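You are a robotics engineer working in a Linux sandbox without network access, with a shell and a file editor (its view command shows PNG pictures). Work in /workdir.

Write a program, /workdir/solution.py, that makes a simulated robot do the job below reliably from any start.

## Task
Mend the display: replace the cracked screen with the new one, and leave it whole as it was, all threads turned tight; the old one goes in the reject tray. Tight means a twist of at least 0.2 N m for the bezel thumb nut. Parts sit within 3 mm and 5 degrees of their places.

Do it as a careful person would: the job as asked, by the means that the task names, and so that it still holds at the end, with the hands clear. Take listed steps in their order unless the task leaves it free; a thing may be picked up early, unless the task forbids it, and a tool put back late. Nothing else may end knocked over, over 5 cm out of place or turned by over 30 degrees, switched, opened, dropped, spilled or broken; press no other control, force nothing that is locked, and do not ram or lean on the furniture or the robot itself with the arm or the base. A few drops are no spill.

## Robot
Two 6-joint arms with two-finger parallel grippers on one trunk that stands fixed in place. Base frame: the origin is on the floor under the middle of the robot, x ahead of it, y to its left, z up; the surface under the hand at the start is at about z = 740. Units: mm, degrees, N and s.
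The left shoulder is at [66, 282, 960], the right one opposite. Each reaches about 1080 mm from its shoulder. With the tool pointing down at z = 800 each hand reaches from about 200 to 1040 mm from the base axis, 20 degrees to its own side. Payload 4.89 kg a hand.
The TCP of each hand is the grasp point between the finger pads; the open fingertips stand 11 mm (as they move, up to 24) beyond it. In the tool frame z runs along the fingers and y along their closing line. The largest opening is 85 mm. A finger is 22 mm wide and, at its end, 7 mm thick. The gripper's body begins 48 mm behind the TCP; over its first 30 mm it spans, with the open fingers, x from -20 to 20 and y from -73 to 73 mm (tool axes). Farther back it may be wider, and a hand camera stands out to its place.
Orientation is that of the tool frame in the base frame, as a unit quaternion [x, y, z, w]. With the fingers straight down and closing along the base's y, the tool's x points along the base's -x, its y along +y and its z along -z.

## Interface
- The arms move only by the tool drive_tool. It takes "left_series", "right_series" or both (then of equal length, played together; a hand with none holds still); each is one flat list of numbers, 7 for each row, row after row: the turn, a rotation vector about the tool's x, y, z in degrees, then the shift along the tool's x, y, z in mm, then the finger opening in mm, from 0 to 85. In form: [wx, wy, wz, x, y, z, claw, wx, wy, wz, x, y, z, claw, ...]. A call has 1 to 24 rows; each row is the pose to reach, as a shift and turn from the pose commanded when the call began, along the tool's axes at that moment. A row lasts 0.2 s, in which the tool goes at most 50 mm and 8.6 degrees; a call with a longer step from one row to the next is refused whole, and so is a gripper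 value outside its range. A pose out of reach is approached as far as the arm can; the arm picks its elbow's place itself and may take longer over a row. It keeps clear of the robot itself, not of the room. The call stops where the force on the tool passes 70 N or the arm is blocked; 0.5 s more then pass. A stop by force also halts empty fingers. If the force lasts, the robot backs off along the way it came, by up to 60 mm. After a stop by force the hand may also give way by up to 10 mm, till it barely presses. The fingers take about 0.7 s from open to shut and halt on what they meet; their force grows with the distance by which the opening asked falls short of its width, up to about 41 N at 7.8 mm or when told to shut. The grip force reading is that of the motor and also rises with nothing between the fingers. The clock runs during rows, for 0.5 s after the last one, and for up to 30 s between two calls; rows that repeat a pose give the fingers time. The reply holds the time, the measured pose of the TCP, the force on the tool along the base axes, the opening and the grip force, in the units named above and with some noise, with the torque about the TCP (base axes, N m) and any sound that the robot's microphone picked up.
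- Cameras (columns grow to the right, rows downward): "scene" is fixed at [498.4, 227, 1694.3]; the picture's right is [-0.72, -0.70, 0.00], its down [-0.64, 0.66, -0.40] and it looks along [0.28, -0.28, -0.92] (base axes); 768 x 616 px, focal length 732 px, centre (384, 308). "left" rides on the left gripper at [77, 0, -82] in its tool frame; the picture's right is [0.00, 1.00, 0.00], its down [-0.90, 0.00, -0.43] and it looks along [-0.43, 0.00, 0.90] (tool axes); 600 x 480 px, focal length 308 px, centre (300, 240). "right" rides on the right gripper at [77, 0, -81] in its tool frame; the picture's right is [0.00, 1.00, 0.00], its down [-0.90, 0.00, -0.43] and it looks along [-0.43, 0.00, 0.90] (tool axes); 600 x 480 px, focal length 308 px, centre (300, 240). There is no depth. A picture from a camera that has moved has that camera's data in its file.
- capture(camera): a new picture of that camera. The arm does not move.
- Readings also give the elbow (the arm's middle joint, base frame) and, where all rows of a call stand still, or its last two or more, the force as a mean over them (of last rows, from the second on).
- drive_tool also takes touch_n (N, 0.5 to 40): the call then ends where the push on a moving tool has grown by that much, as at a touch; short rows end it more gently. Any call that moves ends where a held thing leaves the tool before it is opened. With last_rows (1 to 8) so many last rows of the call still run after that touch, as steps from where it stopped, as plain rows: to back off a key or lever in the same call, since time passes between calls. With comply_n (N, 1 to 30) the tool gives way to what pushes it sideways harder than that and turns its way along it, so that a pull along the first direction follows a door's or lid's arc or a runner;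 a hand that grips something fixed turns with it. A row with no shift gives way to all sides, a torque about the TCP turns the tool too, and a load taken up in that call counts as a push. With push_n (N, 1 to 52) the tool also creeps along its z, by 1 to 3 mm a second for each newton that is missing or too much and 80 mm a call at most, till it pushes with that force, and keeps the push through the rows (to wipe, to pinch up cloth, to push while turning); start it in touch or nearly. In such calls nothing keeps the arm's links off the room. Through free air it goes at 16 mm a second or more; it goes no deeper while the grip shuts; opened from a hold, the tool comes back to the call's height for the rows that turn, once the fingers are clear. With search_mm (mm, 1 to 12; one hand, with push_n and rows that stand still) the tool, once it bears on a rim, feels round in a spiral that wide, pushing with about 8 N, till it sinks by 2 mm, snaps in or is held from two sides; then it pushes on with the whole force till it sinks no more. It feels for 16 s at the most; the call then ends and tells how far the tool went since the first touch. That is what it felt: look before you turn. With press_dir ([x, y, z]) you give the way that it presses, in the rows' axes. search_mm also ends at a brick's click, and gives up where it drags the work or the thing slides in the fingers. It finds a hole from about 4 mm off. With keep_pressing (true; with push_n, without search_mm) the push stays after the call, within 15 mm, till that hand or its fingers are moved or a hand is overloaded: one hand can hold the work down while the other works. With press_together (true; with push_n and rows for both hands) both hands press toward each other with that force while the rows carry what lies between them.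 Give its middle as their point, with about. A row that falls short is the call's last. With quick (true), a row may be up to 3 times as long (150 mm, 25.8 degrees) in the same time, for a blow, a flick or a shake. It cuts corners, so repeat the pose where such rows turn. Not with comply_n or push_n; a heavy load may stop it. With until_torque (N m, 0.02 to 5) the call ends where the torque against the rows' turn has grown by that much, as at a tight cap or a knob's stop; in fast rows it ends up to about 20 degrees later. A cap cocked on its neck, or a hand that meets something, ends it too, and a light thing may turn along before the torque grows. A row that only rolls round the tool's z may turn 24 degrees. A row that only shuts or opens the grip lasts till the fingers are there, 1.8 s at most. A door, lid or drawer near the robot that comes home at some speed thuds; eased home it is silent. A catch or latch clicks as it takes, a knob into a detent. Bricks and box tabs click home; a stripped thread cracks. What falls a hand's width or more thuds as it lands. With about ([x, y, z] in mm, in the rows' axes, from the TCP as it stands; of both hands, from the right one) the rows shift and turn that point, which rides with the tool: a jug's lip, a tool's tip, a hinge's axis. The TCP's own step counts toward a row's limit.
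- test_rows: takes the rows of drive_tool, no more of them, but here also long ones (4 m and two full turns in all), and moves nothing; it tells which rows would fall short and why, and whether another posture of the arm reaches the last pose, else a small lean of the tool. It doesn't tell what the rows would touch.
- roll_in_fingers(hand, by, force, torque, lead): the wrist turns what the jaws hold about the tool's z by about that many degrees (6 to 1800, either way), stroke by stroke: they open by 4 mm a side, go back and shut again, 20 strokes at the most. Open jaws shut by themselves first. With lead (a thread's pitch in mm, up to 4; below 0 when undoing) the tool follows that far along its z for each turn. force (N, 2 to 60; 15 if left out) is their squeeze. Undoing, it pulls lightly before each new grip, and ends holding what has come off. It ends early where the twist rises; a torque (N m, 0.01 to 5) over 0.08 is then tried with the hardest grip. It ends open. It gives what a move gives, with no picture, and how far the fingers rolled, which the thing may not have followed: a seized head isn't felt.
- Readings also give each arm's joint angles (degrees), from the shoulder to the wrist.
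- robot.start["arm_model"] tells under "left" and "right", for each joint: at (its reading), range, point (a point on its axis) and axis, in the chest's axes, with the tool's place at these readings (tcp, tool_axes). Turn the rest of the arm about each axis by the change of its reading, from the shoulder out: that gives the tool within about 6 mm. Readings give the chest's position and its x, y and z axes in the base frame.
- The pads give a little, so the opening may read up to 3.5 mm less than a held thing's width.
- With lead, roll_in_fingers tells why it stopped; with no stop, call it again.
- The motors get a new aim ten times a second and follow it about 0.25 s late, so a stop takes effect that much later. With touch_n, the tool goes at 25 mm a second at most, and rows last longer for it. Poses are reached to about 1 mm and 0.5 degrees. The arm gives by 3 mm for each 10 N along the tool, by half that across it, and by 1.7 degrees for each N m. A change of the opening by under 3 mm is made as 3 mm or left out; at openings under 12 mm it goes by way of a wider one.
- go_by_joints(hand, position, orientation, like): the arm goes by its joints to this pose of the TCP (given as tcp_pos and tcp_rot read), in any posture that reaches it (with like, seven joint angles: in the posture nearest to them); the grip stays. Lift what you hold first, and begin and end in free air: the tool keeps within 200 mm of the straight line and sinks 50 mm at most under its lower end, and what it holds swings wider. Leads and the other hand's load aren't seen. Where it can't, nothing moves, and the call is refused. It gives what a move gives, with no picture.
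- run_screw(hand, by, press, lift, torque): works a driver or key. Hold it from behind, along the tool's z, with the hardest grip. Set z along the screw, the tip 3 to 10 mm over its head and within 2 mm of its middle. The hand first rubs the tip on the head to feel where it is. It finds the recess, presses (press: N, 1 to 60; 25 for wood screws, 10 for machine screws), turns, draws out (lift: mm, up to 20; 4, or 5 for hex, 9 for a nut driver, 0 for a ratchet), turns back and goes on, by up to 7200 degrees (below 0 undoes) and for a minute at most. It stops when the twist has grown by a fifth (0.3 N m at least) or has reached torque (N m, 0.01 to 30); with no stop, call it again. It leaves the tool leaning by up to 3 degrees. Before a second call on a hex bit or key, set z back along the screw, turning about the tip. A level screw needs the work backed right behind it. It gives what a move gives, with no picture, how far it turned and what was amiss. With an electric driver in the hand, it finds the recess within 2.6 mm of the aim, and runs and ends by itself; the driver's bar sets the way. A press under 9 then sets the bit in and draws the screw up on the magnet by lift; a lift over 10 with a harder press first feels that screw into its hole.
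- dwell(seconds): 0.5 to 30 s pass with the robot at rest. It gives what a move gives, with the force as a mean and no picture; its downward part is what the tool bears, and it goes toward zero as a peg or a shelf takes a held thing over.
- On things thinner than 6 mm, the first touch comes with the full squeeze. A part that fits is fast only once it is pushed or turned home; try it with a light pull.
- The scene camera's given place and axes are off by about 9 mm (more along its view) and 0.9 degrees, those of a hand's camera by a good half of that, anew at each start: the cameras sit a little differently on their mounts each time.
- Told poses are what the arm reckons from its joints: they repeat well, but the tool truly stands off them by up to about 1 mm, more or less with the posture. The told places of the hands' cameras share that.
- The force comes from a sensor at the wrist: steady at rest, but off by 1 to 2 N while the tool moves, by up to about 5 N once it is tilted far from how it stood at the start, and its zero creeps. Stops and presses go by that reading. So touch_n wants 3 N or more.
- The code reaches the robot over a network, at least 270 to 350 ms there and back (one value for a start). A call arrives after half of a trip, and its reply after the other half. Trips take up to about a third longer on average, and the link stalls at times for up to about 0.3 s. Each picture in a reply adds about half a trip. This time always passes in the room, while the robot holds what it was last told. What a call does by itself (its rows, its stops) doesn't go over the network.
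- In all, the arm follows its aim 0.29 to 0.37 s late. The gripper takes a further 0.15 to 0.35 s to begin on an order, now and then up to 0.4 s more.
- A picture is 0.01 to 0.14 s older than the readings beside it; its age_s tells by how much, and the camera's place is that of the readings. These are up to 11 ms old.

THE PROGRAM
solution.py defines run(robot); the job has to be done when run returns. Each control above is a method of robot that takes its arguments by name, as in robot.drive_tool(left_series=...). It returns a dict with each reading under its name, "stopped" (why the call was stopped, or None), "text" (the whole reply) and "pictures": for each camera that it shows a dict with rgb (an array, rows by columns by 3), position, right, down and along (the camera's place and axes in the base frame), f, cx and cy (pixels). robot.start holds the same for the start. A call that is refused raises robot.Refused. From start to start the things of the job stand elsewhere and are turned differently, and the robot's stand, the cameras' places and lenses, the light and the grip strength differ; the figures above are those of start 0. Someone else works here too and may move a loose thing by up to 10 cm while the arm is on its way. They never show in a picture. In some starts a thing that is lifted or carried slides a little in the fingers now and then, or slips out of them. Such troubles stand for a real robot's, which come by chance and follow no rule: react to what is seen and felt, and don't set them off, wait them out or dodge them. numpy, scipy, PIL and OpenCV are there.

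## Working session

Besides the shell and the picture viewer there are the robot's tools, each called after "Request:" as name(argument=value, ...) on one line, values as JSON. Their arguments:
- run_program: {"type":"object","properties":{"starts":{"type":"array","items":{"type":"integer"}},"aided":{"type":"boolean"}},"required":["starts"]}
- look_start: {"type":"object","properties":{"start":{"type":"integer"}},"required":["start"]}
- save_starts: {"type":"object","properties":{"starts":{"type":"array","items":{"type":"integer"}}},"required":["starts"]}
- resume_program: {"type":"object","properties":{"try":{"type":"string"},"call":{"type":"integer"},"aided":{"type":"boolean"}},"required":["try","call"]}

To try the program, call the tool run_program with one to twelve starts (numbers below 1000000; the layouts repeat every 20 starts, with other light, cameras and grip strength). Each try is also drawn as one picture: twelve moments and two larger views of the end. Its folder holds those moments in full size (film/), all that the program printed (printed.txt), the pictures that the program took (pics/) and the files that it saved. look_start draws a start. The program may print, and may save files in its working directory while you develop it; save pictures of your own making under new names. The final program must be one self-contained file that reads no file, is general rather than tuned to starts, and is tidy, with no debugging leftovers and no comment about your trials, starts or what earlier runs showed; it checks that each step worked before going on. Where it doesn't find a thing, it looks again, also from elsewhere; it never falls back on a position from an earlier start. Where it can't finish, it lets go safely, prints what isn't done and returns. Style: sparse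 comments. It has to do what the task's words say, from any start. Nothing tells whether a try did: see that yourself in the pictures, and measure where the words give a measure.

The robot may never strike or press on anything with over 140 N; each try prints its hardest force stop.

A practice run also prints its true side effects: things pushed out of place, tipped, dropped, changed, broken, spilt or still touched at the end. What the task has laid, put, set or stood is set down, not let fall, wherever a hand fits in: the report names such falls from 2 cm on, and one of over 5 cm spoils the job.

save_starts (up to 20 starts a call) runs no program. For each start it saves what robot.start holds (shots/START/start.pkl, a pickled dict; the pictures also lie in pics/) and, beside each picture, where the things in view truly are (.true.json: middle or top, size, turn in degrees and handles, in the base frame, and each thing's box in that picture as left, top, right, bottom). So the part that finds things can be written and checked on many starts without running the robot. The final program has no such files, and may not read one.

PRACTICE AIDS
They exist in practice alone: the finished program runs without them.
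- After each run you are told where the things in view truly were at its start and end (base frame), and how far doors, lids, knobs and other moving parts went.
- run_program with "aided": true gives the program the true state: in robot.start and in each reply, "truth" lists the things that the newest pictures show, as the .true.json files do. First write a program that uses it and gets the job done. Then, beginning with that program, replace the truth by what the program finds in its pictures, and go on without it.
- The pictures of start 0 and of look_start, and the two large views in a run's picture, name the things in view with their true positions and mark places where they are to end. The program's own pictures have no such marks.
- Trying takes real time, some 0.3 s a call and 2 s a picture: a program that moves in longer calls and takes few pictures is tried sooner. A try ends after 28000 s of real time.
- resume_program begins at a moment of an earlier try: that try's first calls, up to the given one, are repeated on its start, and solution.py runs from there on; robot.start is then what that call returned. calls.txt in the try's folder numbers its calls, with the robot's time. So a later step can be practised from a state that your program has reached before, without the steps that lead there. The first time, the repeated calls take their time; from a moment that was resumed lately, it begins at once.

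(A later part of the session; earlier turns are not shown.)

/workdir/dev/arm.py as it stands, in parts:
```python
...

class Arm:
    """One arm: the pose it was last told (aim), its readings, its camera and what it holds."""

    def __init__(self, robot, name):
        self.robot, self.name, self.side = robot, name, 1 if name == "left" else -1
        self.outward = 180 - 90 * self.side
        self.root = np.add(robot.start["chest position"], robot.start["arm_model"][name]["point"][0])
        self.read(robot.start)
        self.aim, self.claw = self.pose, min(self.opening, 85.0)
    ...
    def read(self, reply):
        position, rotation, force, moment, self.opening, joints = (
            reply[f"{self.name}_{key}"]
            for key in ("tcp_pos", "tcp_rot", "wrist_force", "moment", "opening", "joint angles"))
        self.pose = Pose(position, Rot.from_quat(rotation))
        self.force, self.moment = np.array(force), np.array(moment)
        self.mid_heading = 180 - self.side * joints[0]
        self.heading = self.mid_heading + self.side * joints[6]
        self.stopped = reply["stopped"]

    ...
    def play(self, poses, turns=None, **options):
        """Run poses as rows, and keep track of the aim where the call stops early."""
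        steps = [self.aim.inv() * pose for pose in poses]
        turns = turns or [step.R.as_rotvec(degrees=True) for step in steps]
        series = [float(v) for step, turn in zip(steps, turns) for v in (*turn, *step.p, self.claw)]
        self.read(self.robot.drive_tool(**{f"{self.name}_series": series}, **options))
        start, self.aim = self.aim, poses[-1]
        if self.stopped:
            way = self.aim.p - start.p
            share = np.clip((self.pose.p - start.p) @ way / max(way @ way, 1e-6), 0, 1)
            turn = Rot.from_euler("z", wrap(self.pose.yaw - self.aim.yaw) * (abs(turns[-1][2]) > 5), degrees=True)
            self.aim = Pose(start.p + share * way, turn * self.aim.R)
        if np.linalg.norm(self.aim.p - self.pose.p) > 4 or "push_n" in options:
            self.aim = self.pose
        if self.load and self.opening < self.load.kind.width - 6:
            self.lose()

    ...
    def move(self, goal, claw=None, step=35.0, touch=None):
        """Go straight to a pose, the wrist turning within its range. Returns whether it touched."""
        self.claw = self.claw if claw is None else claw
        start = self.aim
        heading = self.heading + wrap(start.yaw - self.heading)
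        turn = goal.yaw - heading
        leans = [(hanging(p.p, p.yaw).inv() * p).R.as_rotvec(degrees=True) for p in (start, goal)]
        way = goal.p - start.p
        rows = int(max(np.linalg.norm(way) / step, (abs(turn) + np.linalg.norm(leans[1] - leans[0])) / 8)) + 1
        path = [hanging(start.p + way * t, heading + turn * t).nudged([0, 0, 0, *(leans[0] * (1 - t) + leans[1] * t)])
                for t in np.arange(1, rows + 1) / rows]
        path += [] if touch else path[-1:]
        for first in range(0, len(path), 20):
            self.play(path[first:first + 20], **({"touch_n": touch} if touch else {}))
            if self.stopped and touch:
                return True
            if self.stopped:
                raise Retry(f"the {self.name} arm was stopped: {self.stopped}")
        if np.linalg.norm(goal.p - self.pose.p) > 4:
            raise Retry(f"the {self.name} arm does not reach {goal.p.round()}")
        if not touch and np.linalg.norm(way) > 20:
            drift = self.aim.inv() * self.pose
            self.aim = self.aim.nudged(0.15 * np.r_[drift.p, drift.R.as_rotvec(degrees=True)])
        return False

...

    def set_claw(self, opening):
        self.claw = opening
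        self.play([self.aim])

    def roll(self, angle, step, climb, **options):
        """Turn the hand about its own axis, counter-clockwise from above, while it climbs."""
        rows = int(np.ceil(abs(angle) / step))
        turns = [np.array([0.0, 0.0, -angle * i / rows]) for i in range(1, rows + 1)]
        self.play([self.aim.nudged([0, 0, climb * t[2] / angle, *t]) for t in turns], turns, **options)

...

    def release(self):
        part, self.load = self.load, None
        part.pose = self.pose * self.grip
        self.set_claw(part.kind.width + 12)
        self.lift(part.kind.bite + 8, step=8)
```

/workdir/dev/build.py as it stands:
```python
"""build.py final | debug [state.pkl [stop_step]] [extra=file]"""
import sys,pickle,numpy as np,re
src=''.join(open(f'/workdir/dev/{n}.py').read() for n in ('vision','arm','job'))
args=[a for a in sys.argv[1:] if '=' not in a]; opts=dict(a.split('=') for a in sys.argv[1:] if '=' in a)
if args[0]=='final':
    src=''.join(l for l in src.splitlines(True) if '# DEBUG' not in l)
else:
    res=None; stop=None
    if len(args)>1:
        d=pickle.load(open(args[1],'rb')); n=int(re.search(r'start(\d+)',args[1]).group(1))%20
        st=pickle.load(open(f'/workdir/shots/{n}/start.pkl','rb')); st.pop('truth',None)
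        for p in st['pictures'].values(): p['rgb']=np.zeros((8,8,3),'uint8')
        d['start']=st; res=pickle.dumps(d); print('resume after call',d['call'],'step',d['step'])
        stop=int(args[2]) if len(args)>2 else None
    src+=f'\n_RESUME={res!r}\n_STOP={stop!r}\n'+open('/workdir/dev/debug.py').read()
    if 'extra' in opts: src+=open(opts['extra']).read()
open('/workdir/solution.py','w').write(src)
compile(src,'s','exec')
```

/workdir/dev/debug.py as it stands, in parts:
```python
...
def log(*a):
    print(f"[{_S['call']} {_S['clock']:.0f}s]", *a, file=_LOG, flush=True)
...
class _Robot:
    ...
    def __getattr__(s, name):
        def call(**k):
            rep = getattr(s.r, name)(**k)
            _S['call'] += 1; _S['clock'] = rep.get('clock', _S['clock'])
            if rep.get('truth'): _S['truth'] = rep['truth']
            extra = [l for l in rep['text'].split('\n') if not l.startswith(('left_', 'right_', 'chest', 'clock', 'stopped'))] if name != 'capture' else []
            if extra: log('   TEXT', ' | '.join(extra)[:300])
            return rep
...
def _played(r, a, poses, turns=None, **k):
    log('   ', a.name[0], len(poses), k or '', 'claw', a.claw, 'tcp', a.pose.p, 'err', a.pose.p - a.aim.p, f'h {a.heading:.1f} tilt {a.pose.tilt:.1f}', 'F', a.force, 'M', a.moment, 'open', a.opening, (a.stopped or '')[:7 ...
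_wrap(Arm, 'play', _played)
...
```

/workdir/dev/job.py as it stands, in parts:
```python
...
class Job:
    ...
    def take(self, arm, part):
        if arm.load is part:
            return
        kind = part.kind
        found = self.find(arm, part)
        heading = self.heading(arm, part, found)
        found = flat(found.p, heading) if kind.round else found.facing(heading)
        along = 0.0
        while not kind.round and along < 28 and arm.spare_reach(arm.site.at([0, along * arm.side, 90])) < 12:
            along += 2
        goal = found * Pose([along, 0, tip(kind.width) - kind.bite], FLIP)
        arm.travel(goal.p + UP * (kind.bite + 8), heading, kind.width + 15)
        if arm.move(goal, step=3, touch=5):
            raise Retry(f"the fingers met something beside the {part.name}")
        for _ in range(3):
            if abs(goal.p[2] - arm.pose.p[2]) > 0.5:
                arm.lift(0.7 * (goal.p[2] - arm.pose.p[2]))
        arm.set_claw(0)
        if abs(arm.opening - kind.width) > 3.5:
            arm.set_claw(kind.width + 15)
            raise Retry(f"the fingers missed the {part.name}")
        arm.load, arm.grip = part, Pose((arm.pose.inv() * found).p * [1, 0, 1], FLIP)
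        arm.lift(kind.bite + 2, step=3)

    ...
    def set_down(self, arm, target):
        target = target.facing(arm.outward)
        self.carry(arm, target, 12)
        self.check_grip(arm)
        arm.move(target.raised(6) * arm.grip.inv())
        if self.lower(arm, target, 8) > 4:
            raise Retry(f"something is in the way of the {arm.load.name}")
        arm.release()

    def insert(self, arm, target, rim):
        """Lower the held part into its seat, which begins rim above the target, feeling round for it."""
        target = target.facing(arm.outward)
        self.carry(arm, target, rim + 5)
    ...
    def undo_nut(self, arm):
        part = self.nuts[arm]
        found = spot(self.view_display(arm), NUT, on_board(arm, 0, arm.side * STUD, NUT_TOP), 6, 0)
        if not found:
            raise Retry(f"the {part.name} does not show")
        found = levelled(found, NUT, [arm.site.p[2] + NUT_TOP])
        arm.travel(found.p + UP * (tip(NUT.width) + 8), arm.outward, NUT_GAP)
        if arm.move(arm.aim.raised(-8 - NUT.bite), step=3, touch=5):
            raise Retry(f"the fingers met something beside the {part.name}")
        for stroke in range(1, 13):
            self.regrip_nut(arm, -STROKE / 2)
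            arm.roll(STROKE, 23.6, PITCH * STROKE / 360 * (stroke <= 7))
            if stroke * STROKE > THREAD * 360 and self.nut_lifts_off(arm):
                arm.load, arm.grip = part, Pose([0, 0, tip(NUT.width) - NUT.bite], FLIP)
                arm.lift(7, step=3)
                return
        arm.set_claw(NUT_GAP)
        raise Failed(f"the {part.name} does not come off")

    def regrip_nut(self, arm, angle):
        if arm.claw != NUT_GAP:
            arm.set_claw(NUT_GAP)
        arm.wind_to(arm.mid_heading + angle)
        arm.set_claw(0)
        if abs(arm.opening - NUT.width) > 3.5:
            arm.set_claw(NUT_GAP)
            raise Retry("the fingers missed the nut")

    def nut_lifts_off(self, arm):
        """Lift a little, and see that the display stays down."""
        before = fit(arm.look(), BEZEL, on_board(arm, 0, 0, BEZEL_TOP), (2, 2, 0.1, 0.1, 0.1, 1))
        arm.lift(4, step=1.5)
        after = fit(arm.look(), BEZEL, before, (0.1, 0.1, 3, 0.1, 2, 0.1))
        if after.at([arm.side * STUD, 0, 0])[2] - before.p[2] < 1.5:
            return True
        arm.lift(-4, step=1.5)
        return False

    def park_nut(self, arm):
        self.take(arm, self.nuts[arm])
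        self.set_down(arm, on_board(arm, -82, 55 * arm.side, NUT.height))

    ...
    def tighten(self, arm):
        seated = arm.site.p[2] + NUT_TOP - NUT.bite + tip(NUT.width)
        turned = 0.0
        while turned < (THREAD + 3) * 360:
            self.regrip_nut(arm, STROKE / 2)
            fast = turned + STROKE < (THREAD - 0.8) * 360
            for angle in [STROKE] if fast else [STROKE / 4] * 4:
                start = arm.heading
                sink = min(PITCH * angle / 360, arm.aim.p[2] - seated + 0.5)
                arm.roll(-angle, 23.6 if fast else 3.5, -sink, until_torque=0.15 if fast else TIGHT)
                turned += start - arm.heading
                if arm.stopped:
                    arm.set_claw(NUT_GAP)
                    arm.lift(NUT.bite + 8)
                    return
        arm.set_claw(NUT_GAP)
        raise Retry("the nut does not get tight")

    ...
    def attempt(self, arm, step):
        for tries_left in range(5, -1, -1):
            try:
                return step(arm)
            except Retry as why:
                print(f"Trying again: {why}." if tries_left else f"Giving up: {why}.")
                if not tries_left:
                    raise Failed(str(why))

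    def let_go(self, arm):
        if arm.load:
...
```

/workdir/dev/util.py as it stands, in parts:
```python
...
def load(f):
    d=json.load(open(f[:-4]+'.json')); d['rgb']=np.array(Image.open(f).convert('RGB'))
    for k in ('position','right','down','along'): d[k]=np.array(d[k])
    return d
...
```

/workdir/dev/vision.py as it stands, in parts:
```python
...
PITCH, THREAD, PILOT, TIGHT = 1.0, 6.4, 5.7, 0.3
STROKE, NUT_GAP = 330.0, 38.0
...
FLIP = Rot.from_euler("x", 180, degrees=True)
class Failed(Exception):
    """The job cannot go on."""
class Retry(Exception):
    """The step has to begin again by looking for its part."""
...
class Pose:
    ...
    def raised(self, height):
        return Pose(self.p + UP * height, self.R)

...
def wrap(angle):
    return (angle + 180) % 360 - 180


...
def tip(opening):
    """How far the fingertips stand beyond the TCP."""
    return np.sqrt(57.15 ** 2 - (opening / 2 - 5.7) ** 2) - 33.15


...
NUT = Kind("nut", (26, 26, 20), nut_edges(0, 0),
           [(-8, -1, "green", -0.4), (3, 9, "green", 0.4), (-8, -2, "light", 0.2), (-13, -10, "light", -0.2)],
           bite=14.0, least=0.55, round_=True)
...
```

```bash
cd /workdir; ls runs/008_start0 | head -50 | tr '\n' ' '; grep -v "^\[[0-9]* [0-9]*s\]     [lr] " runs/008_start0/log.txt | cut -c1-200 | head -60; grep -n "" runs/008_start0/log.txt | sed -n '/STEP right undo_nut/,$p' | cut -c1-190 | sed -n '1,14p;30,90p'
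```

```text
calls.txt film film.png fit_0002_001.jpg fit_0004_002.jpg fit_0006_003.jpg fit_0009_004.jpg fit_0017_005.jpg fit_0019_006.jpg fit_0021_007.jpg fit_0024_008.jpg fit_0031_009.jpg fit_0120_010.jpg fit_0122_011.jpg fit_0124_012.jpg fit_0126_013.jpg fit_0128_014.jpg log.txt pics printed.txt solution.py state_00.pkl state_01.pkl state_02.pkl [0 0s] STEP left survey
[0 0s] STATE 0
[1 6s]    TEXT left joints allow a turn about the tool's z of: [100.0, -240.0]
[2 6s]   spot display [764.2 75.4 782.3] yaw 89.60 tilt 0.54 sup 0.85  TRUE [763.0, 75.0, 777.0] yaw -90.0 tilt 0 z [769.0, 786.0] 
[3 12s]    TEXT left joints allow a turn about the tool's z of: [190.0, -160.0]
[4 12s]   spot display [762.7 74.2 782.1] yaw 89.61 tilt 0.52 sup 0.73  TRUE [763.0, 75.0, 777.0] yaw -90.0 tilt 0 z [769.0, 786.0] 
[5 16s]    TEXT left joints allow a turn about the tool's z of: [280.0, -60.0]
[6 16s]   spot display [763.5 73.1 781.9] yaw 89.61 tilt 0.60 sup 0.82  TRUE [763.0, 75.0, 777.0] yaw -90.0 tilt 0 z [769.0, 786.0] 
[7 22s]    TEXT left joints allow a turn about the tool's z of: [120.0, -220.0]
[8 24s]    TEXT left joints allow a turn about the tool's z of: [100.0, -240.0]
[9 24s]   spot display [764.1 74.9 782.0] yaw 89.57 tilt 0.55 sup 0.81  TRUE [763.0, 75.0, 777.0] yaw -90.0 tilt 0 z [769.0, 786.0] 
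[9 24s]   calib [ 0.05  0.1   0.1  -0.32 -0.11  0.12] [763.8 74.0 782.3] yaw 89.42 tilt 0.17 0.26
[10 28s]    TEXT left joints allow a turn about the tool's z of: [90.0, -250.0]
[11 29s]    TEXT left joints allow a turn about the tool's z of: [90.0, -250.0]
[12 32s]    TEXT left joints allow a turn about the tool's z of: [90.0, -250.0]
[13 33s]    TEXT left joints allow a turn about the tool's z of: [90.0, -250.0]
[14 35s]    TEXT left joints allow a turn about the tool's z of: [90.0, -250.0]
[14 35s]   calib [ 0.02  1.54 -2.98 -0.32 -0.1   0.1 ] [763.8 74.0 785.7] yaw 89.45 tilt 0.25 0.26
[15 39s]    TEXT left joints allow a turn about the tool's z of: [160.0, -180.0]
[15 39s] STEP right survey
[15 39s] STATE 1
[16 42s]    TEXT right joints allow a turn about the tool's z of: [240.0, -110.0]
[17 42s]   spot display [767.1 74.6 788.1] yaw 90.41 tilt 2.23 sup 0.54  TRUE [763.0, 75.0, 777.0] yaw -90.0 tilt 0 z [769.0, 786.0] 
[18 49s]    TEXT right joints allow a turn about the tool's z of: [150.0, -200.0]
[19 49s]   spot display [767.8 72.2 779.5] yaw 90.15 tilt 0.34 sup 0.71  TRUE [763.0, 75.0, 777.0] yaw -90.0 tilt 0 z [769.0, 786.0] 
[20 53s]    TEXT right joints allow a turn about the tool's z of: [60.0, -290.0]
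[21 53s]   spot display [761.4 70.7 779.7] yaw 90.27 tilt 0.30 sup 0.71  TRUE [763.0, 75.0, 777.0] yaw -90.0 tilt 0 z [769.0, 786.0] 
[22 60s]    TEXT right joints allow a turn about the tool's z of: [210.0, -130.0]
[23 62s]    TEXT right joints allow a turn about the tool's z of: [240.0, -110.0]
[24 62s]   spot display [766.5 78.8 779.7] yaw 90.14 tilt 0.11 sup 0.72  TRUE [763.0, 75.0, 777.0] yaw -90.0 tilt 0 z [769.0, 786.0] 
[24 62s]   calib [ 2.95  0.3  -9.33  0.09 -0.12  0.17] [763.9 74.8 788.1] yaw 89.98 tilt 0.14 0.33
[25 66s]    TEXT right joints allow a turn about the tool's z of: [240.0, -100.0]
[26 68s]    TEXT right joints allow a turn about the tool's z of: [240.0, -100.0]
[27 71s]    TEXT right joints allow a turn about the tool's z of: [240.0, -100.0]
[28 72s]    TEXT right joints allow a turn about the tool's z of: [240.0, -100.0]
[29 74s]    TEXT right joints allow a turn about the tool's z of: [240.0, -100.0]
[29 74s]   calib [ 2.91 -0.73 -7.15  0.1  -0.11  0.14] [763.9 74.8 785.7] yaw 90.02 tilt 0.18 0.32
[29 74s] STEP right undo_nut
[29 74s] STATE 2
[30 76s]    TEXT right joints allow a turn about the tool's z of: [240.0, -110.0]
[31 76s]   spot nut [763.9 -9.4 804.5] yaw 90.02 tilt 0.00 sup 0.86  TRUE [763.0, -9.0, 796.0] yaw -90.0 tilt 0 z [786.0, 806.0] 
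[31 76s]   level nut [764.0 -9.4 805.7] yaw 90.02 tilt 0.00 sup 0.93
[32 79s]    TEXT right joints allow a turn about the tool's z of: [240.0, -100.0]
[33 81s]    TEXT right joints allow a turn about the tool's z of: [240.0, -100.0]
[34 84s]    TEXT right joints allow a turn about the tool's z of: [10.0, -340.0]
[35 86s]    TEXT right joints allow a turn about the tool's z of: [10.0, -340.0]
[36 90s]    TEXT right joints allow a turn about the tool's z of: [340.0, -10.0]
[37 92s]    TEXT right joints allow a turn about the tool's z of: [340.0, -10.0]
[38 96s]    TEXT right joints allow a turn about the tool's z of: [10.0, -340.0]
[39 98s]    TEXT right joints allow a turn about the tool's z of: [10.0, -340.0]
[40 102s]    TEXT right joints allow a turn about the tool's z of: [340.0, -10.0]
[41 103s]    TEXT right joints allow a turn about the tool's z of: [340.0, -10.0]
[42 107s]    TEXT right joints allow a turn about the tool's z of: [10.0, -340.0]
[43 109s]    TEXT right joints allow a turn about the tool's z of: [10.0, -340.0]
[44 113s]    TEXT right joints allow a turn about the tool's z of: [340.0, -10.0]
[45 115s]    TEXT right joints allow a turn about the tool's z of: [340.0, -10.0]
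[46 119s]    TEXT right joints allow a turn about the tool's z of: [10.0, -340.0]
[47 121s]    TEXT right joints allow a turn about the tool's z of: [10.0, -340.0]
[48 125s]    TEXT right joints allow a turn about the tool's z of: [340.0, -10.0]
[49 126s]    TEXT right joints allow a turn about the tool's z of: [340.0, -10.0]
59:[29 74s] STEP right undo_nut
60:[29 74s] STATE 2
61:[30 76s]    TEXT right joints allow a turn about the tool's z of: [240.0, -110.0]
62:[30 76s]     r 4  claw 85 tcp [763.6  67.4 834.6] err [-0.28  0.62 -1.08] h 269.9 tilt 0.0 F [ 0.2 -0.2  0.3] M [0.04 0.02 0.01] open 85.2 
63:[31 76s]   spot nut [763.9 -9.4 804.5] yaw 90.02 tilt 0.00 sup 0.86  TRUE [763.0, -9.0, 796.0] yaw -90.0 tilt 0 z [786.0, 806.0] 
64:[31 76s]   level nut [764.0 -9.4 805.7] yaw 90.02 tilt 0.00 sup 0.93
65:[32 79s]    TEXT right joints allow a turn about the tool's z of: [240.0, -100.0]
66:[32 79s]     r 4  claw 38.0 tcp [764.1  -9.3 837.2] err [ 0.12  0.11 -0.02] h 270.0 tilt 0.1 F [-0.1  0.9  0.4] M [-0.13  0.    0.01] open 38.4 
67:[33 81s]    TEXT right joints allow a turn about the tool's z of: [240.0, -100.0]
68:[33 81s]     r 8 {'touch_n': 5} claw 38.0 tcp [764.   -9.4 815.1] err [-0.   -0.   -0.11] h 270.0 tilt 0.2 F [0.  0.5 0. ] M [-0.06  0.    0.01] open 38.4 
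69:[34 84s]    TEXT right joints allow a turn about the tool's z of: [10.0, -340.0]
70:[34 84s]     r 10  claw 38.0 tcp [764.   -9.4 815. ] err [-0.   -0.   -0.21] h 35.8 tilt 0.1 F [0.1 0.3 0.3] M [-0.04  0.02  0.  ] open 38.4 
71:[35 86s]    TEXT right joints allow a turn about the tool's z of: [10.0, -340.0]
72:[35 86s]     r 1  claw 0 tcp [764.   -9.3 815.2] err [-0.    0.1  -0.01] h 35.8 tilt 0.1 F [0.  0.8 0.3] M [-0.01  0.02  0.01] open 25.9 
88:[43 109s]     r 1  claw 0 tcp [763.8  -9.3 817.1] err [-0.2   0.1   0.05] h 35.8 tilt 0.1 F [0.  0.6 0.7] M [0.03 0.07 0.  ] open 25.7 
89:[44 113s]    TEXT right joints allow a turn about the tool's z of: [340.0, -10.0]
90:[44 113s]     r 14  claw 0 tcp [764.1  -9.4 818. ] err [ 0.1  -0.    0.04] h 365.8 tilt 0.1 F [0.1 0.3 0. ] M [-0.01  0.03 -0.01] open 25.7 
91:[45 115s]    TEXT right joints allow a turn about the tool's z of: [340.0, -10.0]
92:[45 115s]     r 1  claw 38.0 tcp [764.1  -9.4 818. ] err [ 0.1  -0.    0.04] h 365.9 tilt 0.1 F [0.4 0.1 0.1] M [-0.01  0.07  0.01] open 37.7 
93:[46 119s]    TEXT right joints allow a turn about the tool's z of: [10.0, -340.0]
94:[46 119s]     r 15  claw 38.0 tcp [764.2  -9.5 817.8] err [ 0.2  -0.1  -0.16] h 35.9 tilt 0.1 F [ 0.3  0.4 -0.2] M [-0.05  0.05  0.01] open 37.7 
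95:[47 121s]    TEXT right joints allow a turn about the tool's z of: [10.0, -340.0]
96:[47 121s]     r 1  claw 0 tcp [764.   -9.3 818. ] err [0.   0.1  0.04] h 35.9 tilt 0.1 F [-0.3  1.2  0.1] M [0.02 0.11 0.01] open 25.7 
97:[48 125s]    TEXT right joints allow a turn about the tool's z of: [340.0, -10.0]
98:[48 125s]     r 14  claw 0 tcp [763.9  -9.4 819. ] err [-0.1  -0.    0.12] h 365.9 tilt 0.0 F [0.1 0.6 0.2] M [-0.01  0.03 -0.02] open 25.7 
99:[49 126s]    TEXT right joints allow a turn about the tool's z of: [340.0, -10.0]
100:[49 126s]     r 1  claw 38.0 tcp [763.9  -9.4 819. ] err [-0.1  -0.    0.12] h 365.9 tilt 0.0 F [0.  0.  0.2] M [0.01 0.01 0.  ] open 38.9 
101:[50 130s]    TEXT right joints allow a turn about the tool's z of: [10.0, -340.0]
102:[50 130s]     r 15  claw 38.0 tcp [763.9  -9.7 818.9] err [-0.1  -0.3   0.02] h 35.8 tilt 0.1 F [0.1 0.2 0.1] M [-0.03  0.02  0.  ] open 38.4 
103:[51 132s]    TEXT right joints allow a turn about the tool's z of: [10.0, -340.0]
104:[51 132s]     r 1  claw 0 tcp [763.7  -9.5 819. ] err [-0.3  -0.1   0.12] h 35.8 tilt 0.1 F [-0.5  0.8  0.3] M [-0.01  0.06  0.01] open 25.7 
105:[52 136s]    TEXT right joints allow a turn about the tool's z of: [340.0, -10.0]
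106:[52 136s]     r 14  claw 0 tcp [763.9  -9.7 819.7] err [-0.1 -0.3 -0.1] h 365.9 tilt 0.2 F [-0.1  0.6  0.1] M [-0.09  0.04 -0.02] open 25.7 
107:[53 138s]    TEXT right joints allow a turn about the tool's z of: [340.0, -10.0]
108:[53 138s]     r 1  claw 38.0 tcp [763.9  -9.7 819.7] err [-0.1 -0.3 -0.1] h 366.0 tilt 0.2 F [0.1 0.2 0.1] M [-0.03  0.02  0.01] open 38.4 
109:[54 142s]    TEXT right joints allow a turn about the tool's z of: [10.0, -340.0]
110:[54 142s]     r 15  claw 38.0 tcp [763.9  -9.9 819.4] err [-0.1 -0.5 -0.4] h 35.8 tilt 0.0 F [0.4 0.5 0.2] M [-0.06  0.06  0.01] open 38.4 
111:[55 144s]    TEXT right joints allow a turn about the tool's z of: [10.0, -340.0]
112:[55 144s]     r 1  claw 0 tcp [763.8  -9.7 819.4] err [-0.2 -0.3 -0.4] h 35.7 tilt 0.1 F [-0.7  1.3  0.3] M [-0.01  0.04  0.02] open 25.7 
113:[56 147s]    TEXT right joints allow a turn about the tool's z of: [340.0, -10.0]
114:[56 147s]     r 14  claw 0 tcp [763.8  -9.6 820.3] err [-0.2  -0.2  -0.41] h 365.9 tilt 0.2 F [-0.3  0.5 -0.1] M [-0.05  0.   -0.02] open 25.7 
115:[57 149s]    TEXT right joints allow a turn about the tool's z of: [340.0, -10.0]
116:[57 149s]     r 1  claw 38.0 tcp [763.8  -9.6 820.4] err [-0.2  -0.2  -0.31] h 365.9 tilt 0.2 F [-0.1  0.2 -0.1] M [-0.03 -0.01  0.01] open 38.4 
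117:[58 153s]    TEXT right joints allow a turn about the tool's z of: [10.0, -340.0]
118:[58 153s]     r 15  claw 38.0 tcp [763.9  -9.8 820.3] err [-0.1  -0.4  -0.41] h 35.9 tilt 0.0 F [-0.1 -0.2  0.1] M [ 0.03 -0.01  0.  ] open 38.4 
119:[59 155s]    TEXT right joints allow a turn about the tool's z of: [10.0, -340.0]
120:[59 155s]     r 1  claw 0 tcp [763.9  -9.8 820.4] err [-0.1  -0.4  -0.31] h 35.9 tilt 0.0 F [ 0.  -0.2  0.2] M [0.05 0.02 0.01] open 25.7 
121:[60 159s]    TEXT right joints allow a turn about the tool's z of: [340.0, -10.0]
122:[60 159s]     r 14  claw 0 tcp [764.   -9.7 820.8] err [ 0.   -0.3  -0.83] h 365.8 tilt 0.2 F [0.2 0.1 0.5] M [0.   0.04 0.01] open 25.7 
123:[62 165s]    TEXT right joints allow a turn about the tool's z of: [180.0, -160.0]
124:[62 165s]     r 20  claw 0 tcp [763.6  -9.8 822.2] err [-0.4  -0.4  -1.17] h 209.4 tilt 0.4 F [-0.4  0.9 -2.3] M [-0.11  0.02  0.03] open 25.7 
125:[63 170s]    TEXT right joints allow a turn about the tool's z of: [20.0, -320.0]
126:[63 170s]     r 20  claw 0 tcp [763.7  -9.  823.5] err [-0.3   0.4  -1.61] h 52.9 tilt 0.2 F [ 0.4  0.8 -3. ] M [-0.02  0.04  0.01] open 25.7 
127:[64 172s]    TEXT right hand out of reach, approached as far as the arm can: row 4 (row 4: joint 6 at its end (1 is at the shoulder); short by 1.0 mm and 4.0 degrees) | right joints allo
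128:[64 172s]     r 7  claw 0 tcp [764.5  -9.4 823.9] err [ 0.5  -0.   -1.73] h 25.4 tilt 0.2 F [ 1.2  3.3 -3.1] M [-0.06 -0.05  0.04] open 25.7 
129:[66 175s]    TEXT right joints allow a turn about the tool's z of: [0.0, -350.0]
130:[66 175s]     r 4  claw 0 tcp [765.1 -10.  820.8] err [ 1.1  -0.6  -0.83] h 25.3 tilt 0.3 F [-0.3  2.1 -0.9] M [0.08 0.02 0.02] open 25.7 
131:[67 176s]    TEXT right joints allow a turn about the tool's z of: [0.0, -350.0]
132:[67 176s]     r 1  claw 38.0 tcp [765.1 -10.  820.8] err [ 1.1  -0.6  -0.83] h 25.3 tilt 0.3 F [0.2 0.2 0.3] M [-0.03  0.05  0.  ] open 38.4 
133:[68 178s]    TEXT right joints allow a turn about the tool's z of: [30.0, -320.0]
134:[68 178s]     r 2  claw 38.0 tcp [765.1  -9.9 820.8] err [ 1.1  -0.5  -0.83] h 55.0 tilt 0.4 F [0.2 0.5 0.3] M [-0.06  0.04  0.01] open 38.4 
135:[69 180s]    TEXT right joints allow a turn about the tool's z of: [30.0, -320.0]
136:[69 180s]     r 1  claw 0 tcp [764.6  -9.5 820.8] err [ 0.6  -0.1  -0.83] h 55.0 tilt 0.5 F [-1.7  2.1  0.6] M [-0.06  0.09  0.02] open 25.7 
137:[70 184s]    TEXT right hand out of reach, approached as far as the arm can: row 14 (row 14: joint 6 at its end (1 is at the shoulder); short by 2.0 mm and 9.0 degrees) | right joints al
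138:[70 184s]     r 14  claw 0 tcp [764.2  -9.3 821.7] err [0.2  0.1  0.07] h 376.4 tilt 0.3 F [ 1.5 -2.2  2.4] M [0.   0.07 0.01] open 25.7 
139:[72 190s]    TEXT right joints allow a turn about the tool's z of: [190.0, -150.0]
140:[72 190s]     r 20  claw 0 tcp [763.1  -8.5 821.9] err [-0.9   0.9  -1.47] h 219.8 tilt 0.2 F [-0.5 -0.2  0. ] M [0.   0.11 0.04] open 25.7 
141:[73 195s]    TEXT right joints allow a turn about the tool's z of: [30.0, -310.0]
142:[73 195s]     r 20  claw 0 tcp [763.6  -8.  823.9] err [-0.4   1.4  -1.21] h 63.3 tilt 0.5 F [ 0.5  0.1 -2.3] M [-0.05  0.06  0.03] open 25.7 
143:[74 197s]    TEXT right hand out of reach, approached as far as the arm can: row 6 (row 6: joint 6 at its end (1 is at the shoulder); short by 2.0 mm and 9.0 degrees) | right joints allo
144:[74 197s]     r 7  claw 0 tcp [764.4  -9.4 823.6] err [ 0.4  -0.   -2.03] h 25.3 tilt 0.1 F [-0.9  3.2 -2.8] M [-0.19  0.06  0.03] open 25.7 
145:[76 200s]    TEXT right joints allow a turn about the tool's z of: [0.0, -350.0]
146:[76 200s]     r 4  claw 0 tcp [764.3 -10.  821.5] err [ 0.3  -0.6  -0.13] h 25.3 tilt 0.5 F [ 0.1  3.1 -1.1] M [0.04 0.01 0.01] open 25.7 
147:[77 201s]    TEXT right joints allow a turn about the tool's z of: [0.0, -350.0]
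148:[77 201s]     r 1  claw 38.0 tcp [764.7 -10.2 820.7] err [ 0.7  -0.8  -0.93] h 25.3 tilt 0.3 F [0.4 0.3 0. ] M [-0.05  0.07  0.01] open 38.4 
```

View /workdir/runs/008_start0/film.png

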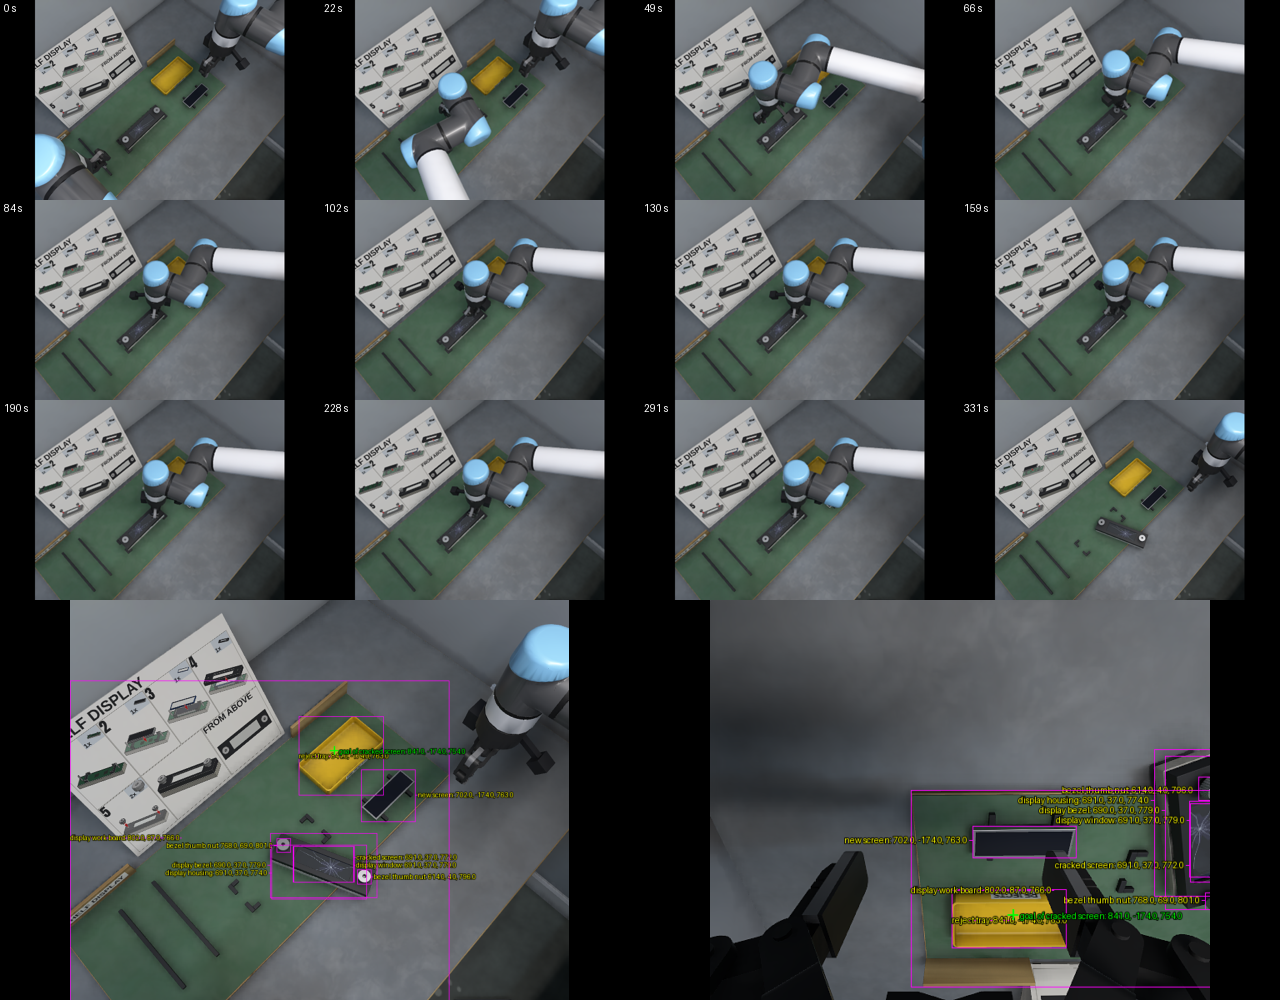

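```bash
cd /workdir; grep -v TEXT runs/008_start14/log.txt | cut -c1-170 | grep -v "^\[[3-5][0-9] " | sed -n '1,200p' | awk 'NR<14 || /spot|calib|level|RETRY|STEP|grip/' ; grep -v TEXT runs/008_start14/log.txt | tail -14 | cut -c1-170
```

```text
[0 0s] STEP left survey
[0 0s] STATE 0
[1 6s]     l 13  claw 85 tcp [856.2  20.9 916.1] err [ 0.15 -0.08  0.1 ] h 89.9 tilt 0.1 F [-0.3  0.3  1. ] M [-0.04 -0.05 -0.01] open 85.1 
[2 6s]   spot display [863.9 30.0 789.9] yaw 90.20 tilt 0.27 sup 0.72  TRUE [863.0, 25.0, 777.0] yaw -90.0 tilt 0 z [769.0, 786.0] 
[3 12s]     l 13  claw 85 tcp [876.3  40.2 869.5] err [-0.21 -0.16 -0.44] h 179.8 tilt 0.3 F [-0.5  0.   0.9] M [ 0.   -0.08  0.  ] open 85.1 
[4 12s]   spot display [858.0 26.2 789.5] yaw 90.08 tilt 0.51 sup 0.70  TRUE [863.0, 25.0, 777.0] yaw -90.0 tilt 0 z [769.0, 786.0] 
[5 18s]     l 13  claw 85 tcp [863.7  30.3 864.8] err [-0.16  0.33 -0.14] h 270.1 tilt 0.2 F [0.4 0.1 0.6] M [0.   0.06 0.01] open 85.1 
[6 18s]   spot display [861.4 20.2 789.3] yaw 90.17 tilt 0.19 sup 0.73  TRUE [863.0, 25.0, 777.0] yaw -90.0 tilt 0 z [769.0, 786.0] 
[7 25s]     l 20  claw 85 tcp [864.   30.1 860.1] err [ 0.14  0.13 -0.49] h 113.5 tilt 0.1 F [-0.3  0.4  0.5] M [-0.01 -0.04  0.  ] open 85.1 
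[8 27s]     l 4  claw 85 tcp [863.9  30.1 859.6] err [ 0.04  0.13 -0.34] h 90.2 tilt 0.1 F [0.1 0.2 0.7] M [-0.01  0.02  0.  ] open 85.1 
[9 27s]   spot display [863.8 29.6 789.9] yaw 90.14 tilt 0.26 sup 0.72  TRUE [863.0, 25.0, 777.0] yaw -90.0 tilt 0 z [769.0, 786.0] 
[9 27s]   calib [-0.59  3.68  1.77 -0.24 -0.22  0.33] [862.6 24.9 789.9] yaw 89.78 tilt 0.11 0.26
[10 29s]     l 4  claw 0 tcp [863.1 109.4 869.9] err [ 0.15  0.41 -0.04] h 90.2 tilt 0.3 F [-0.1 -0.1  0.5] M [ 0.01 -0.02  0.01] open 0.0 
[14 37s]   calib [-0.56  1.77  5.78 -0.24 -0.23  0.32] [862.6 24.9 785.5] yaw 89.78 tilt 0.17 0.26
[15 41s] STEP right survey
[17 44s]   spot display [861.9 26.1 783.4] yaw 89.97 tilt 0.60 sup 0.74  TRUE [863.0, 25.0, 777.0] yaw -90.0 tilt 0 z [769.0, 786.0] 
[19 49s]   spot display [865.1 23.7 783.2] yaw 90.12 tilt 0.37 sup 0.69  TRUE [863.0, 25.0, 777.0] yaw -90.0 tilt 0 z [769.0, 786.0] 
[21 53s]   spot display [862.5 21.1 784.1] yaw 90.05 tilt 0.05 sup 0.80  TRUE [863.0, 25.0, 777.0] yaw -90.0 tilt 0 z [769.0, 786.0] 
[24 62s]   spot display [862.3 26.4 783.5] yaw 90.00 tilt 0.66 sup 0.67  TRUE [863.0, 25.0, 777.0] yaw -90.0 tilt 0 z [769.0, 786.0] 
[24 62s]   calib [ 0.73 -2.6  -0.96 -0.07 -0.28 -0.15] [862.3 23.7 783.4] yaw 90.03 tilt 0.19 0.34
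[29 72s]   calib [ 0.67 -1.73 -2.63 -0.05 -0.26 -0.21] [862.3 23.7 785.3] yaw 90.09 tilt 0.26 0.33
[29 72s] STEP right undo_nut
[86 221s] STEP right park_nut
[79 201s]     r 1  claw 0 tcp [863.1 -60.5 820.8] err [ 0.77 -0.55 -0.45] h 49.9 tilt 0.3 F [-0.6  0.1  0.9] M [-0.02 -0.07 -0.01] open 26.0 
[80 205s]     r 14  claw 0 tcp [862.3 -59.7 821.9] err [-0.03  0.25  0.65] h 370.8 tilt 0.0 F [ 0.2 -2.4  3.8] M [ 0.18  0.06 -0.04] open 26.0 
[82 211s]     r 20  claw 0 tcp [862.3 -58.7 821.4] err [-0.03  1.25 -1.59] h 214.5 tilt 0.2 F [-0.1 -0.2 -1.9] M [-0.01 -0.09  0.02] open 26.0 
[83 216s]     r 20  claw 0 tcp [862.  -58.9 822.8] err [-0.33  1.05 -1.92] h 57.9 tilt 0.3 F [-0.2  0.8 -2.6] M [-0.13 -0.04  0.02] open 26.0 
[84 218s]     r 7  claw 0 tcp [862.9 -60.7 822.6] err [ 0.57 -0.75 -2.65] h 20.0 tilt 0.3 F [-0.3  1.9 -2.8] M [-0.27  0.    0.01] open 26.0 
[86 221s]     r 4  claw 0 tcp [862.9 -60.6 830.2] err [ 0.57 -0.65 -2.05] h 19.9 tilt 0.6 F [ 0.   0.1 -3.3] M [-0.3  -0.01 -0.04] open 26.0 
[86 221s] STEP right park_nut
[86 221s] STATE 3
[87 222s]     r 2  claw 0 tcp [862.9 -60.5 830.2] err [ 0.57 -0.55 -2.05] h 20.0 tilt 0.5 F [-0.1  0.5 -3.5] M [-0.33  0.   -0.01] open 26.0 
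[88 227s]     r 20  claw 0 tcp [811.4 -61.2 830.5] err [0. 0. 0.] h 178.5 tilt 0.3 F [ 0.5  1.  -3.8] M [-0.45  0.03 -0.03] open 26.0 
[89 229s]     r 20 {'touch_n': 3.5} claw 0 tcp [811.6 -62.  827.4] err [ 0.2 -0.8  0. ] h 178.4 tilt 0.6 F [-0.2  0.4 -1.3] M [-0.09  0.02 -0.01] open 26.0 stopped in row
[90 231s]     r 1  claw 38 tcp [811.6 -61.8 827.5] err [ 0.2 -0.6  0.1] h 178.5 tilt 0.3 F [-0.4  0.4  0.2] M [-0.04 -0.06  0.01] open 37.6 
[91 232s]     r 4  claw 38 tcp [811.6 -61.9 849.2] err [ 0.2 -0.7 -0.2] h 178.5 tilt 0.3 F [-0.4  0.2  0.1] M [-0.03 -0.05 -0.03] open 37.6 
[92 236s]     r 10  claw 85 tcp [ 694.  -307.7  948.2] err [ 1.15 -1.18 -1.08] h 180.0 tilt 0.4 F [0.  0.1 0.5] M [ 0.    0.02 -0.02] open 85.1 
```

```bash
cd /workdir; python - <<'E'
s=open('dev/arm.py').read()
s=s.replace('''        turn = goal.yaw - heading
''','''        turn = wrap(goal.yaw - heading)
        if abs(heading + turn - self.mid_heading) > 172 and abs(turn) > 10:
            turn -= 360 * np.sign(turn)
''')
s=s.replace('''        if np.linalg.norm(self.aim.p - self.pose.p) > 4 or "push_n" in options:
            self.aim = self.pose
''','''        if np.linalg.norm(self.aim.p - self.pose.p) > 5 or abs(wrap(self.aim.yaw - self.pose.yaw)) > 3:
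            self.aim, self.stopped = self.pose, self.stopped or "it fell short"
''')
s=s.replace('''            if self.stopped and touch:
                return True
''','''            if self.stopped and touch and self.stopped != SHORT:
                return True
''').replace('"it fell short"','SHORT')
s=s.replace('''        if np.linalg.norm(goal.p - self.pose.p) > 4:
            raise Retry(f"the {self.name} arm does not reach {goal.p.round()}")
''','')
s=s.replace('''        self.force, self.moment = np.array(force), np.array(moment)
''','''        self.force, self.moment = np.array(reply.get(f"{self.name}_mean force", force)), np.array(moment)
''')
s=s.replace('''    def set_claw(self''','''    def feel(self):
        """The upward force on the hand at rest."""
        self.play([self.aim] * 3)
        return self.force[2]

    def set_claw(self''')
s=s.replace('''class Arm:''','''SHORT = "it fell short"


class Arm:''')
open('dev/arm.py','w').write(s)
s=open('dev/job.py').read()
a=s.index("        for stroke in range(1, 13):"); b=s.index("    def regrip_nut")
s=s[:a]+'''        empty = arm.feel()
        for stroke in range(1, 13):
            self.regrip_nut(arm, -STROKE / 2)
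            arm.roll(STROKE, 23.6, PITCH * STROKE / 360 * (stroke <= 7))
            if stroke * STROKE > THREAD * 360 and self.nut_lifts_off(arm, empty):
                arm.load, arm.grip = part, Pose([0, 0, tip(NUT.width) - NUT.bite], FLIP)
                return
        raise Failed(f"the {part.name} does not come off")

'''+s[b:]
a=s.index("    def nut_lifts_off"); b=s.index("    def park_nut")
s=s[:a]+'''    def nut_lifts_off(self, arm, empty):
        """Lift the nut off its stud, unless the display's weight hangs on it."""
        start = arm.aim
        for height in (3.5, PILOT + 3):
            arm.move(start.raised(height), step=1.5)
            if arm.feel() < empty - 1.7:
                arm.move(start, step=1.5)
                return False
        return True

'''+s[b:]
s=s.replace('''            arm.set_claw(NUT_GAP)
            raise Retry("the fingers missed the nut")''','''            raise Retry("the fingers missed the nut")''')
s=s.replace('''            arm.set_claw(kind.width + 15)
            raise Retry(f"the fingers missed''','''            raise Retry(f"the fingers missed''')
s=s.replace('''        arm.set_claw(NUT_GAP)
        raise Retry("the nut does not get tight")''','''        raise Retry("the nut does not get tight")''')
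s=s.replace('''                    raise Failed(str(why))
''','''                    raise Failed(str(why))
                arm.loosen()
''')
s=s.replace('''            arm.release()


def run''','''            arm.release()
        arm.loosen()


def run''')
open('dev/job.py','w').write(s)
s=open('dev/arm.py').read()
s=s.replace('''    def release(self):''','''    def loosen(self):
        """Open fingers that are shut on anything but the load."""
        if not self.load and self.claw == 0:
            self.set_claw(min(85.0, self.opening + 12))

    def release(self):''')
open('dev/arm.py','w').write(s)
s=open('dev/debug.py').read()
s=s.replace("'chest', 'clock', 'stopped'))]","'chest', 'clock', 'stopped', 'left joints allow', 'right joints allow'))]")
s=s.replace("(a.stopped or '')[:70])","(a.stopped or '')[:110])")
open('dev/debug.py','w').write(s)
E
cat > dev/brief.sh <<'E'
#!/bin/bash
# brief.sh run_dir : log without plain moves
grep -v "^\[[0-9]* [0-9]*s\]     [lr] \|STATE" $1/log.txt | cut -c1-${2:-150}
E
cat > dev/calls.sh <<'E'
#!/bin/bash
# calls.sh run_dir from to
awk -v a=$2 -v b=$3 '{n=substr($1,2)+0; if (n>=a && n<=b) print}' $1/log.txt | sed 's/  */ /g' | cut -c1-${4:-200}
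E
chmod +x dev/*.sh; python dev/build.py debug
```

```text
(no output)
```

Request:
run_program(starts=[0,14,9], aided=true)

```text
start 0: the program ran to its end; ended at 783 s after 410 calls; force stops 0; side effects: none; picture: runs/009_start0/film.png
truly, at the start (base frame, mm): new screen middle [703.0, -185.0, 763.0], turned -90.0 degrees; display window middle [763.0, 75.0, 779.0], turned -90.0 degrees; display bezel middle [763.0, 75.0, 777.0], turned -90.0 degrees; bezel thumb nut middle [763.0, 159.0, 796.0], turned -90.0 degrees; bezel thumb nut middle [763.0, -9.0, 796.0], turned -90.0 degrees; cracked screen middle [763.0, 75.0, 772.0], turned -90.0 degrees; reject tray top [843.0, -185.0, 754.0], turned -90.0 degrees; reject tray middle [843.0, -185.0, 763.0], turned -90.0 degrees; display housing middle [763.0, 75.0, 774.0], turned -90.0 degrees; display work board middle [803.0, 75.0, 766.0], turned -90.0 degrees
truly, at the end (base frame, mm): new screen middle [770.0, 74.0, 785.0], turned -90.0 degrees; display window middle [766.0, 328.0, 761.0], turned -90.0 degrees; display bezel middle [862.0, 329.0, 767.0], turned -90.0 degrees; bezel thumb nut middle [683.0, 136.0, 760.0], turned 164.0 degrees; bezel thumb nut middle [683.0, 17.0, 760.0], turned -36.0 degrees; cracked screen middle [844.0, -187.0, 758.0], turned -90.0 degrees; reject tray top [843.0, -185.0, 754.0], turned -90.0 degrees; reject tray middle [843.0, -185.0, 763.0], turned -90.0 degrees; display housing middle [764.0, 76.0, 774.0], turned -90.0 degrees; display work board middle [803.0, 75.0, 766.0], turned -90.0 degrees
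Trying again: the new screen does not go in.
Trying again: the new screen does not go in.
Trying again: the new screen does not go in.
Trying again: the new screen does not go in.
Trying again: the new screen does not go in.
Giving up: the new screen does not go in.
Stopped: the new screen does not go in. Not done: put the new screen in; put the window back; put the bezel back; put the left nut on; tighten the left nut; put the right nut on; tighten the right nut.
sim 782.3 real 1321 calls 410

start 14: the program ran to its end; ended at 465 s after 206 calls; force stops 0; side effects: none; picture: runs/009_start14/film.png
truly, at the start (base frame, mm): new screen middle [803.0, -235.0, 763.0], turned -90.0 degrees; display window middle [863.0, 25.0, 779.0], turned -90.0 degrees; display bezel middle [863.0, 25.0, 777.0], turned -90.0 degrees; bezel thumb nut middle [863.0, 109.0, 796.0], turned -90.0 degrees; bezel thumb nut middle [863.0, -59.0, 796.0], turned -90.0 degrees; cracked screen middle [863.0, 25.0, 772.0], turned -90.0 degrees; reject tray top [943.0, -235.0, 754.0], turned -90.0 degrees; display housing middle [863.0, 25.0, 774.0], turned -90.0 degrees; reject tray middle [943.0, -235.0, 763.0], turned -90.0 degrees
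truly, at the end (base frame, mm): new screen middle [861.0, 34.0, 780.0], turned -89.0 degrees; display window middle [865.0, 278.0, 761.0], turned -90.0 degrees; display bezel middle [961.0, 278.0, 767.0], turned -90.0 degrees; bezel thumb nut middle [781.0, 82.0, 760.0], turned 176.0 degrees; bezel thumb nut middle [781.0, -31.0, 760.0], turned -31.0 degrees; cracked screen middle [942.0, -235.0, 758.0], turned -90.0 degrees; reject tray top [943.0, -235.0, 754.0], turned -90.0 degrees; reject tray middle [943.0, -235.0, 763.0], turned -90.0 degrees; display housing middle [862.0, 25.0, 774.0], turned -90.0 degrees; display work board middle [903.0, 25.0, 766.0], turned -90.0 degrees
Trying again: the new screen does not show in the fingers.
Trying again: the new screen does not show in the fingers.
Trying again: the new screen does not show in the fingers.
Trying again: the new screen does not show in the fingers.
Trying again: the new screen does not show in the fingers.
Giving up: the new screen does not show in the fingers.
Stopped: the new screen does not show in the fingers. Not done: put the new screen in; put the window back; put the bezel back; put the left nut on; tighten the left nut; put the right nut on; tighten the right nut.
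sim 464.6 real 758 calls 206

start 9: the program ran to its end; ended at 467 s after 205 calls; force stops 0; side effects: none; picture: runs/009_start9/film.png
truly, at the start (base frame, mm): new screen middle [753.0, -185.0, 763.0], turned -90.0 degrees; display window middle [813.0, 75.0, 779.0], turned -90.0 degrees; display bezel middle [813.0, 75.0, 777.0], turned -90.0 degrees; bezel thumb nut middle [813.0, 159.0, 796.0], turned -90.0 degrees; bezel thumb nut middle [813.0, -9.0, 796.0], turned -90.0 degrees; cracked screen middle [813.0, 75.0, 772.0], turned -90.0 degrees; reject tray top [866.0, -162.0, 754.0], turned -103.0 degrees; reject tray middle [866.0, -162.0, 763.0], turned -103.0 degrees; display housing middle [813.0, 75.0, 774.0], turned -90.0 degrees; display work board middle [853.0, 75.0, 766.0], turned -90.0 degrees
truly, at the end (base frame, mm): new screen middle [753.0, -185.0, 763.0], turned -90.0 degrees; display window middle [816.0, 328.0, 761.0], turned -90.0 degrees; display bezel middle [912.0, 329.0, 767.0], turned -90.0 degrees; bezel thumb nut middle [733.0, 131.0, 760.0], turned 165.0 degrees; bezel thumb nut middle [733.0, 15.0, 760.0], turned -42.0 degrees; cracked screen middle [868.0, -164.0, 772.0], turned -102.0 degrees; reject tray top [882.0, -215.0, 754.0], turned -102.0 degrees; reject tray middle [882.0, -215.0, 763.0], turned -102.0 degrees; display housing middle [814.0, 74.0, 774.0], turned -90.0 degrees; display work board middle [853.0, 75.0, 766.0], turned -90.0 degrees
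Trying again: the cracked screen slipped out of the fingers.
Trying again: the right arm was stopped: it fell short.
Trying again: the cracked screen does not show in the fingers.
Trying again: the cracked screen does not show in the fingers.
Trying again: the cracked screen does not show in the fingers.
Giving up: the cracked screen does not show in the fingers.
Stopped: the cracked screen does not show in the fingers. Not done: put the cracked screen in the tray; put the new screen in; put the window back; put the bezel back; put the left nut on; tighten the left nut; put the right nut on; tighten the right nut.
sim 467.1 real 787 calls 205
```

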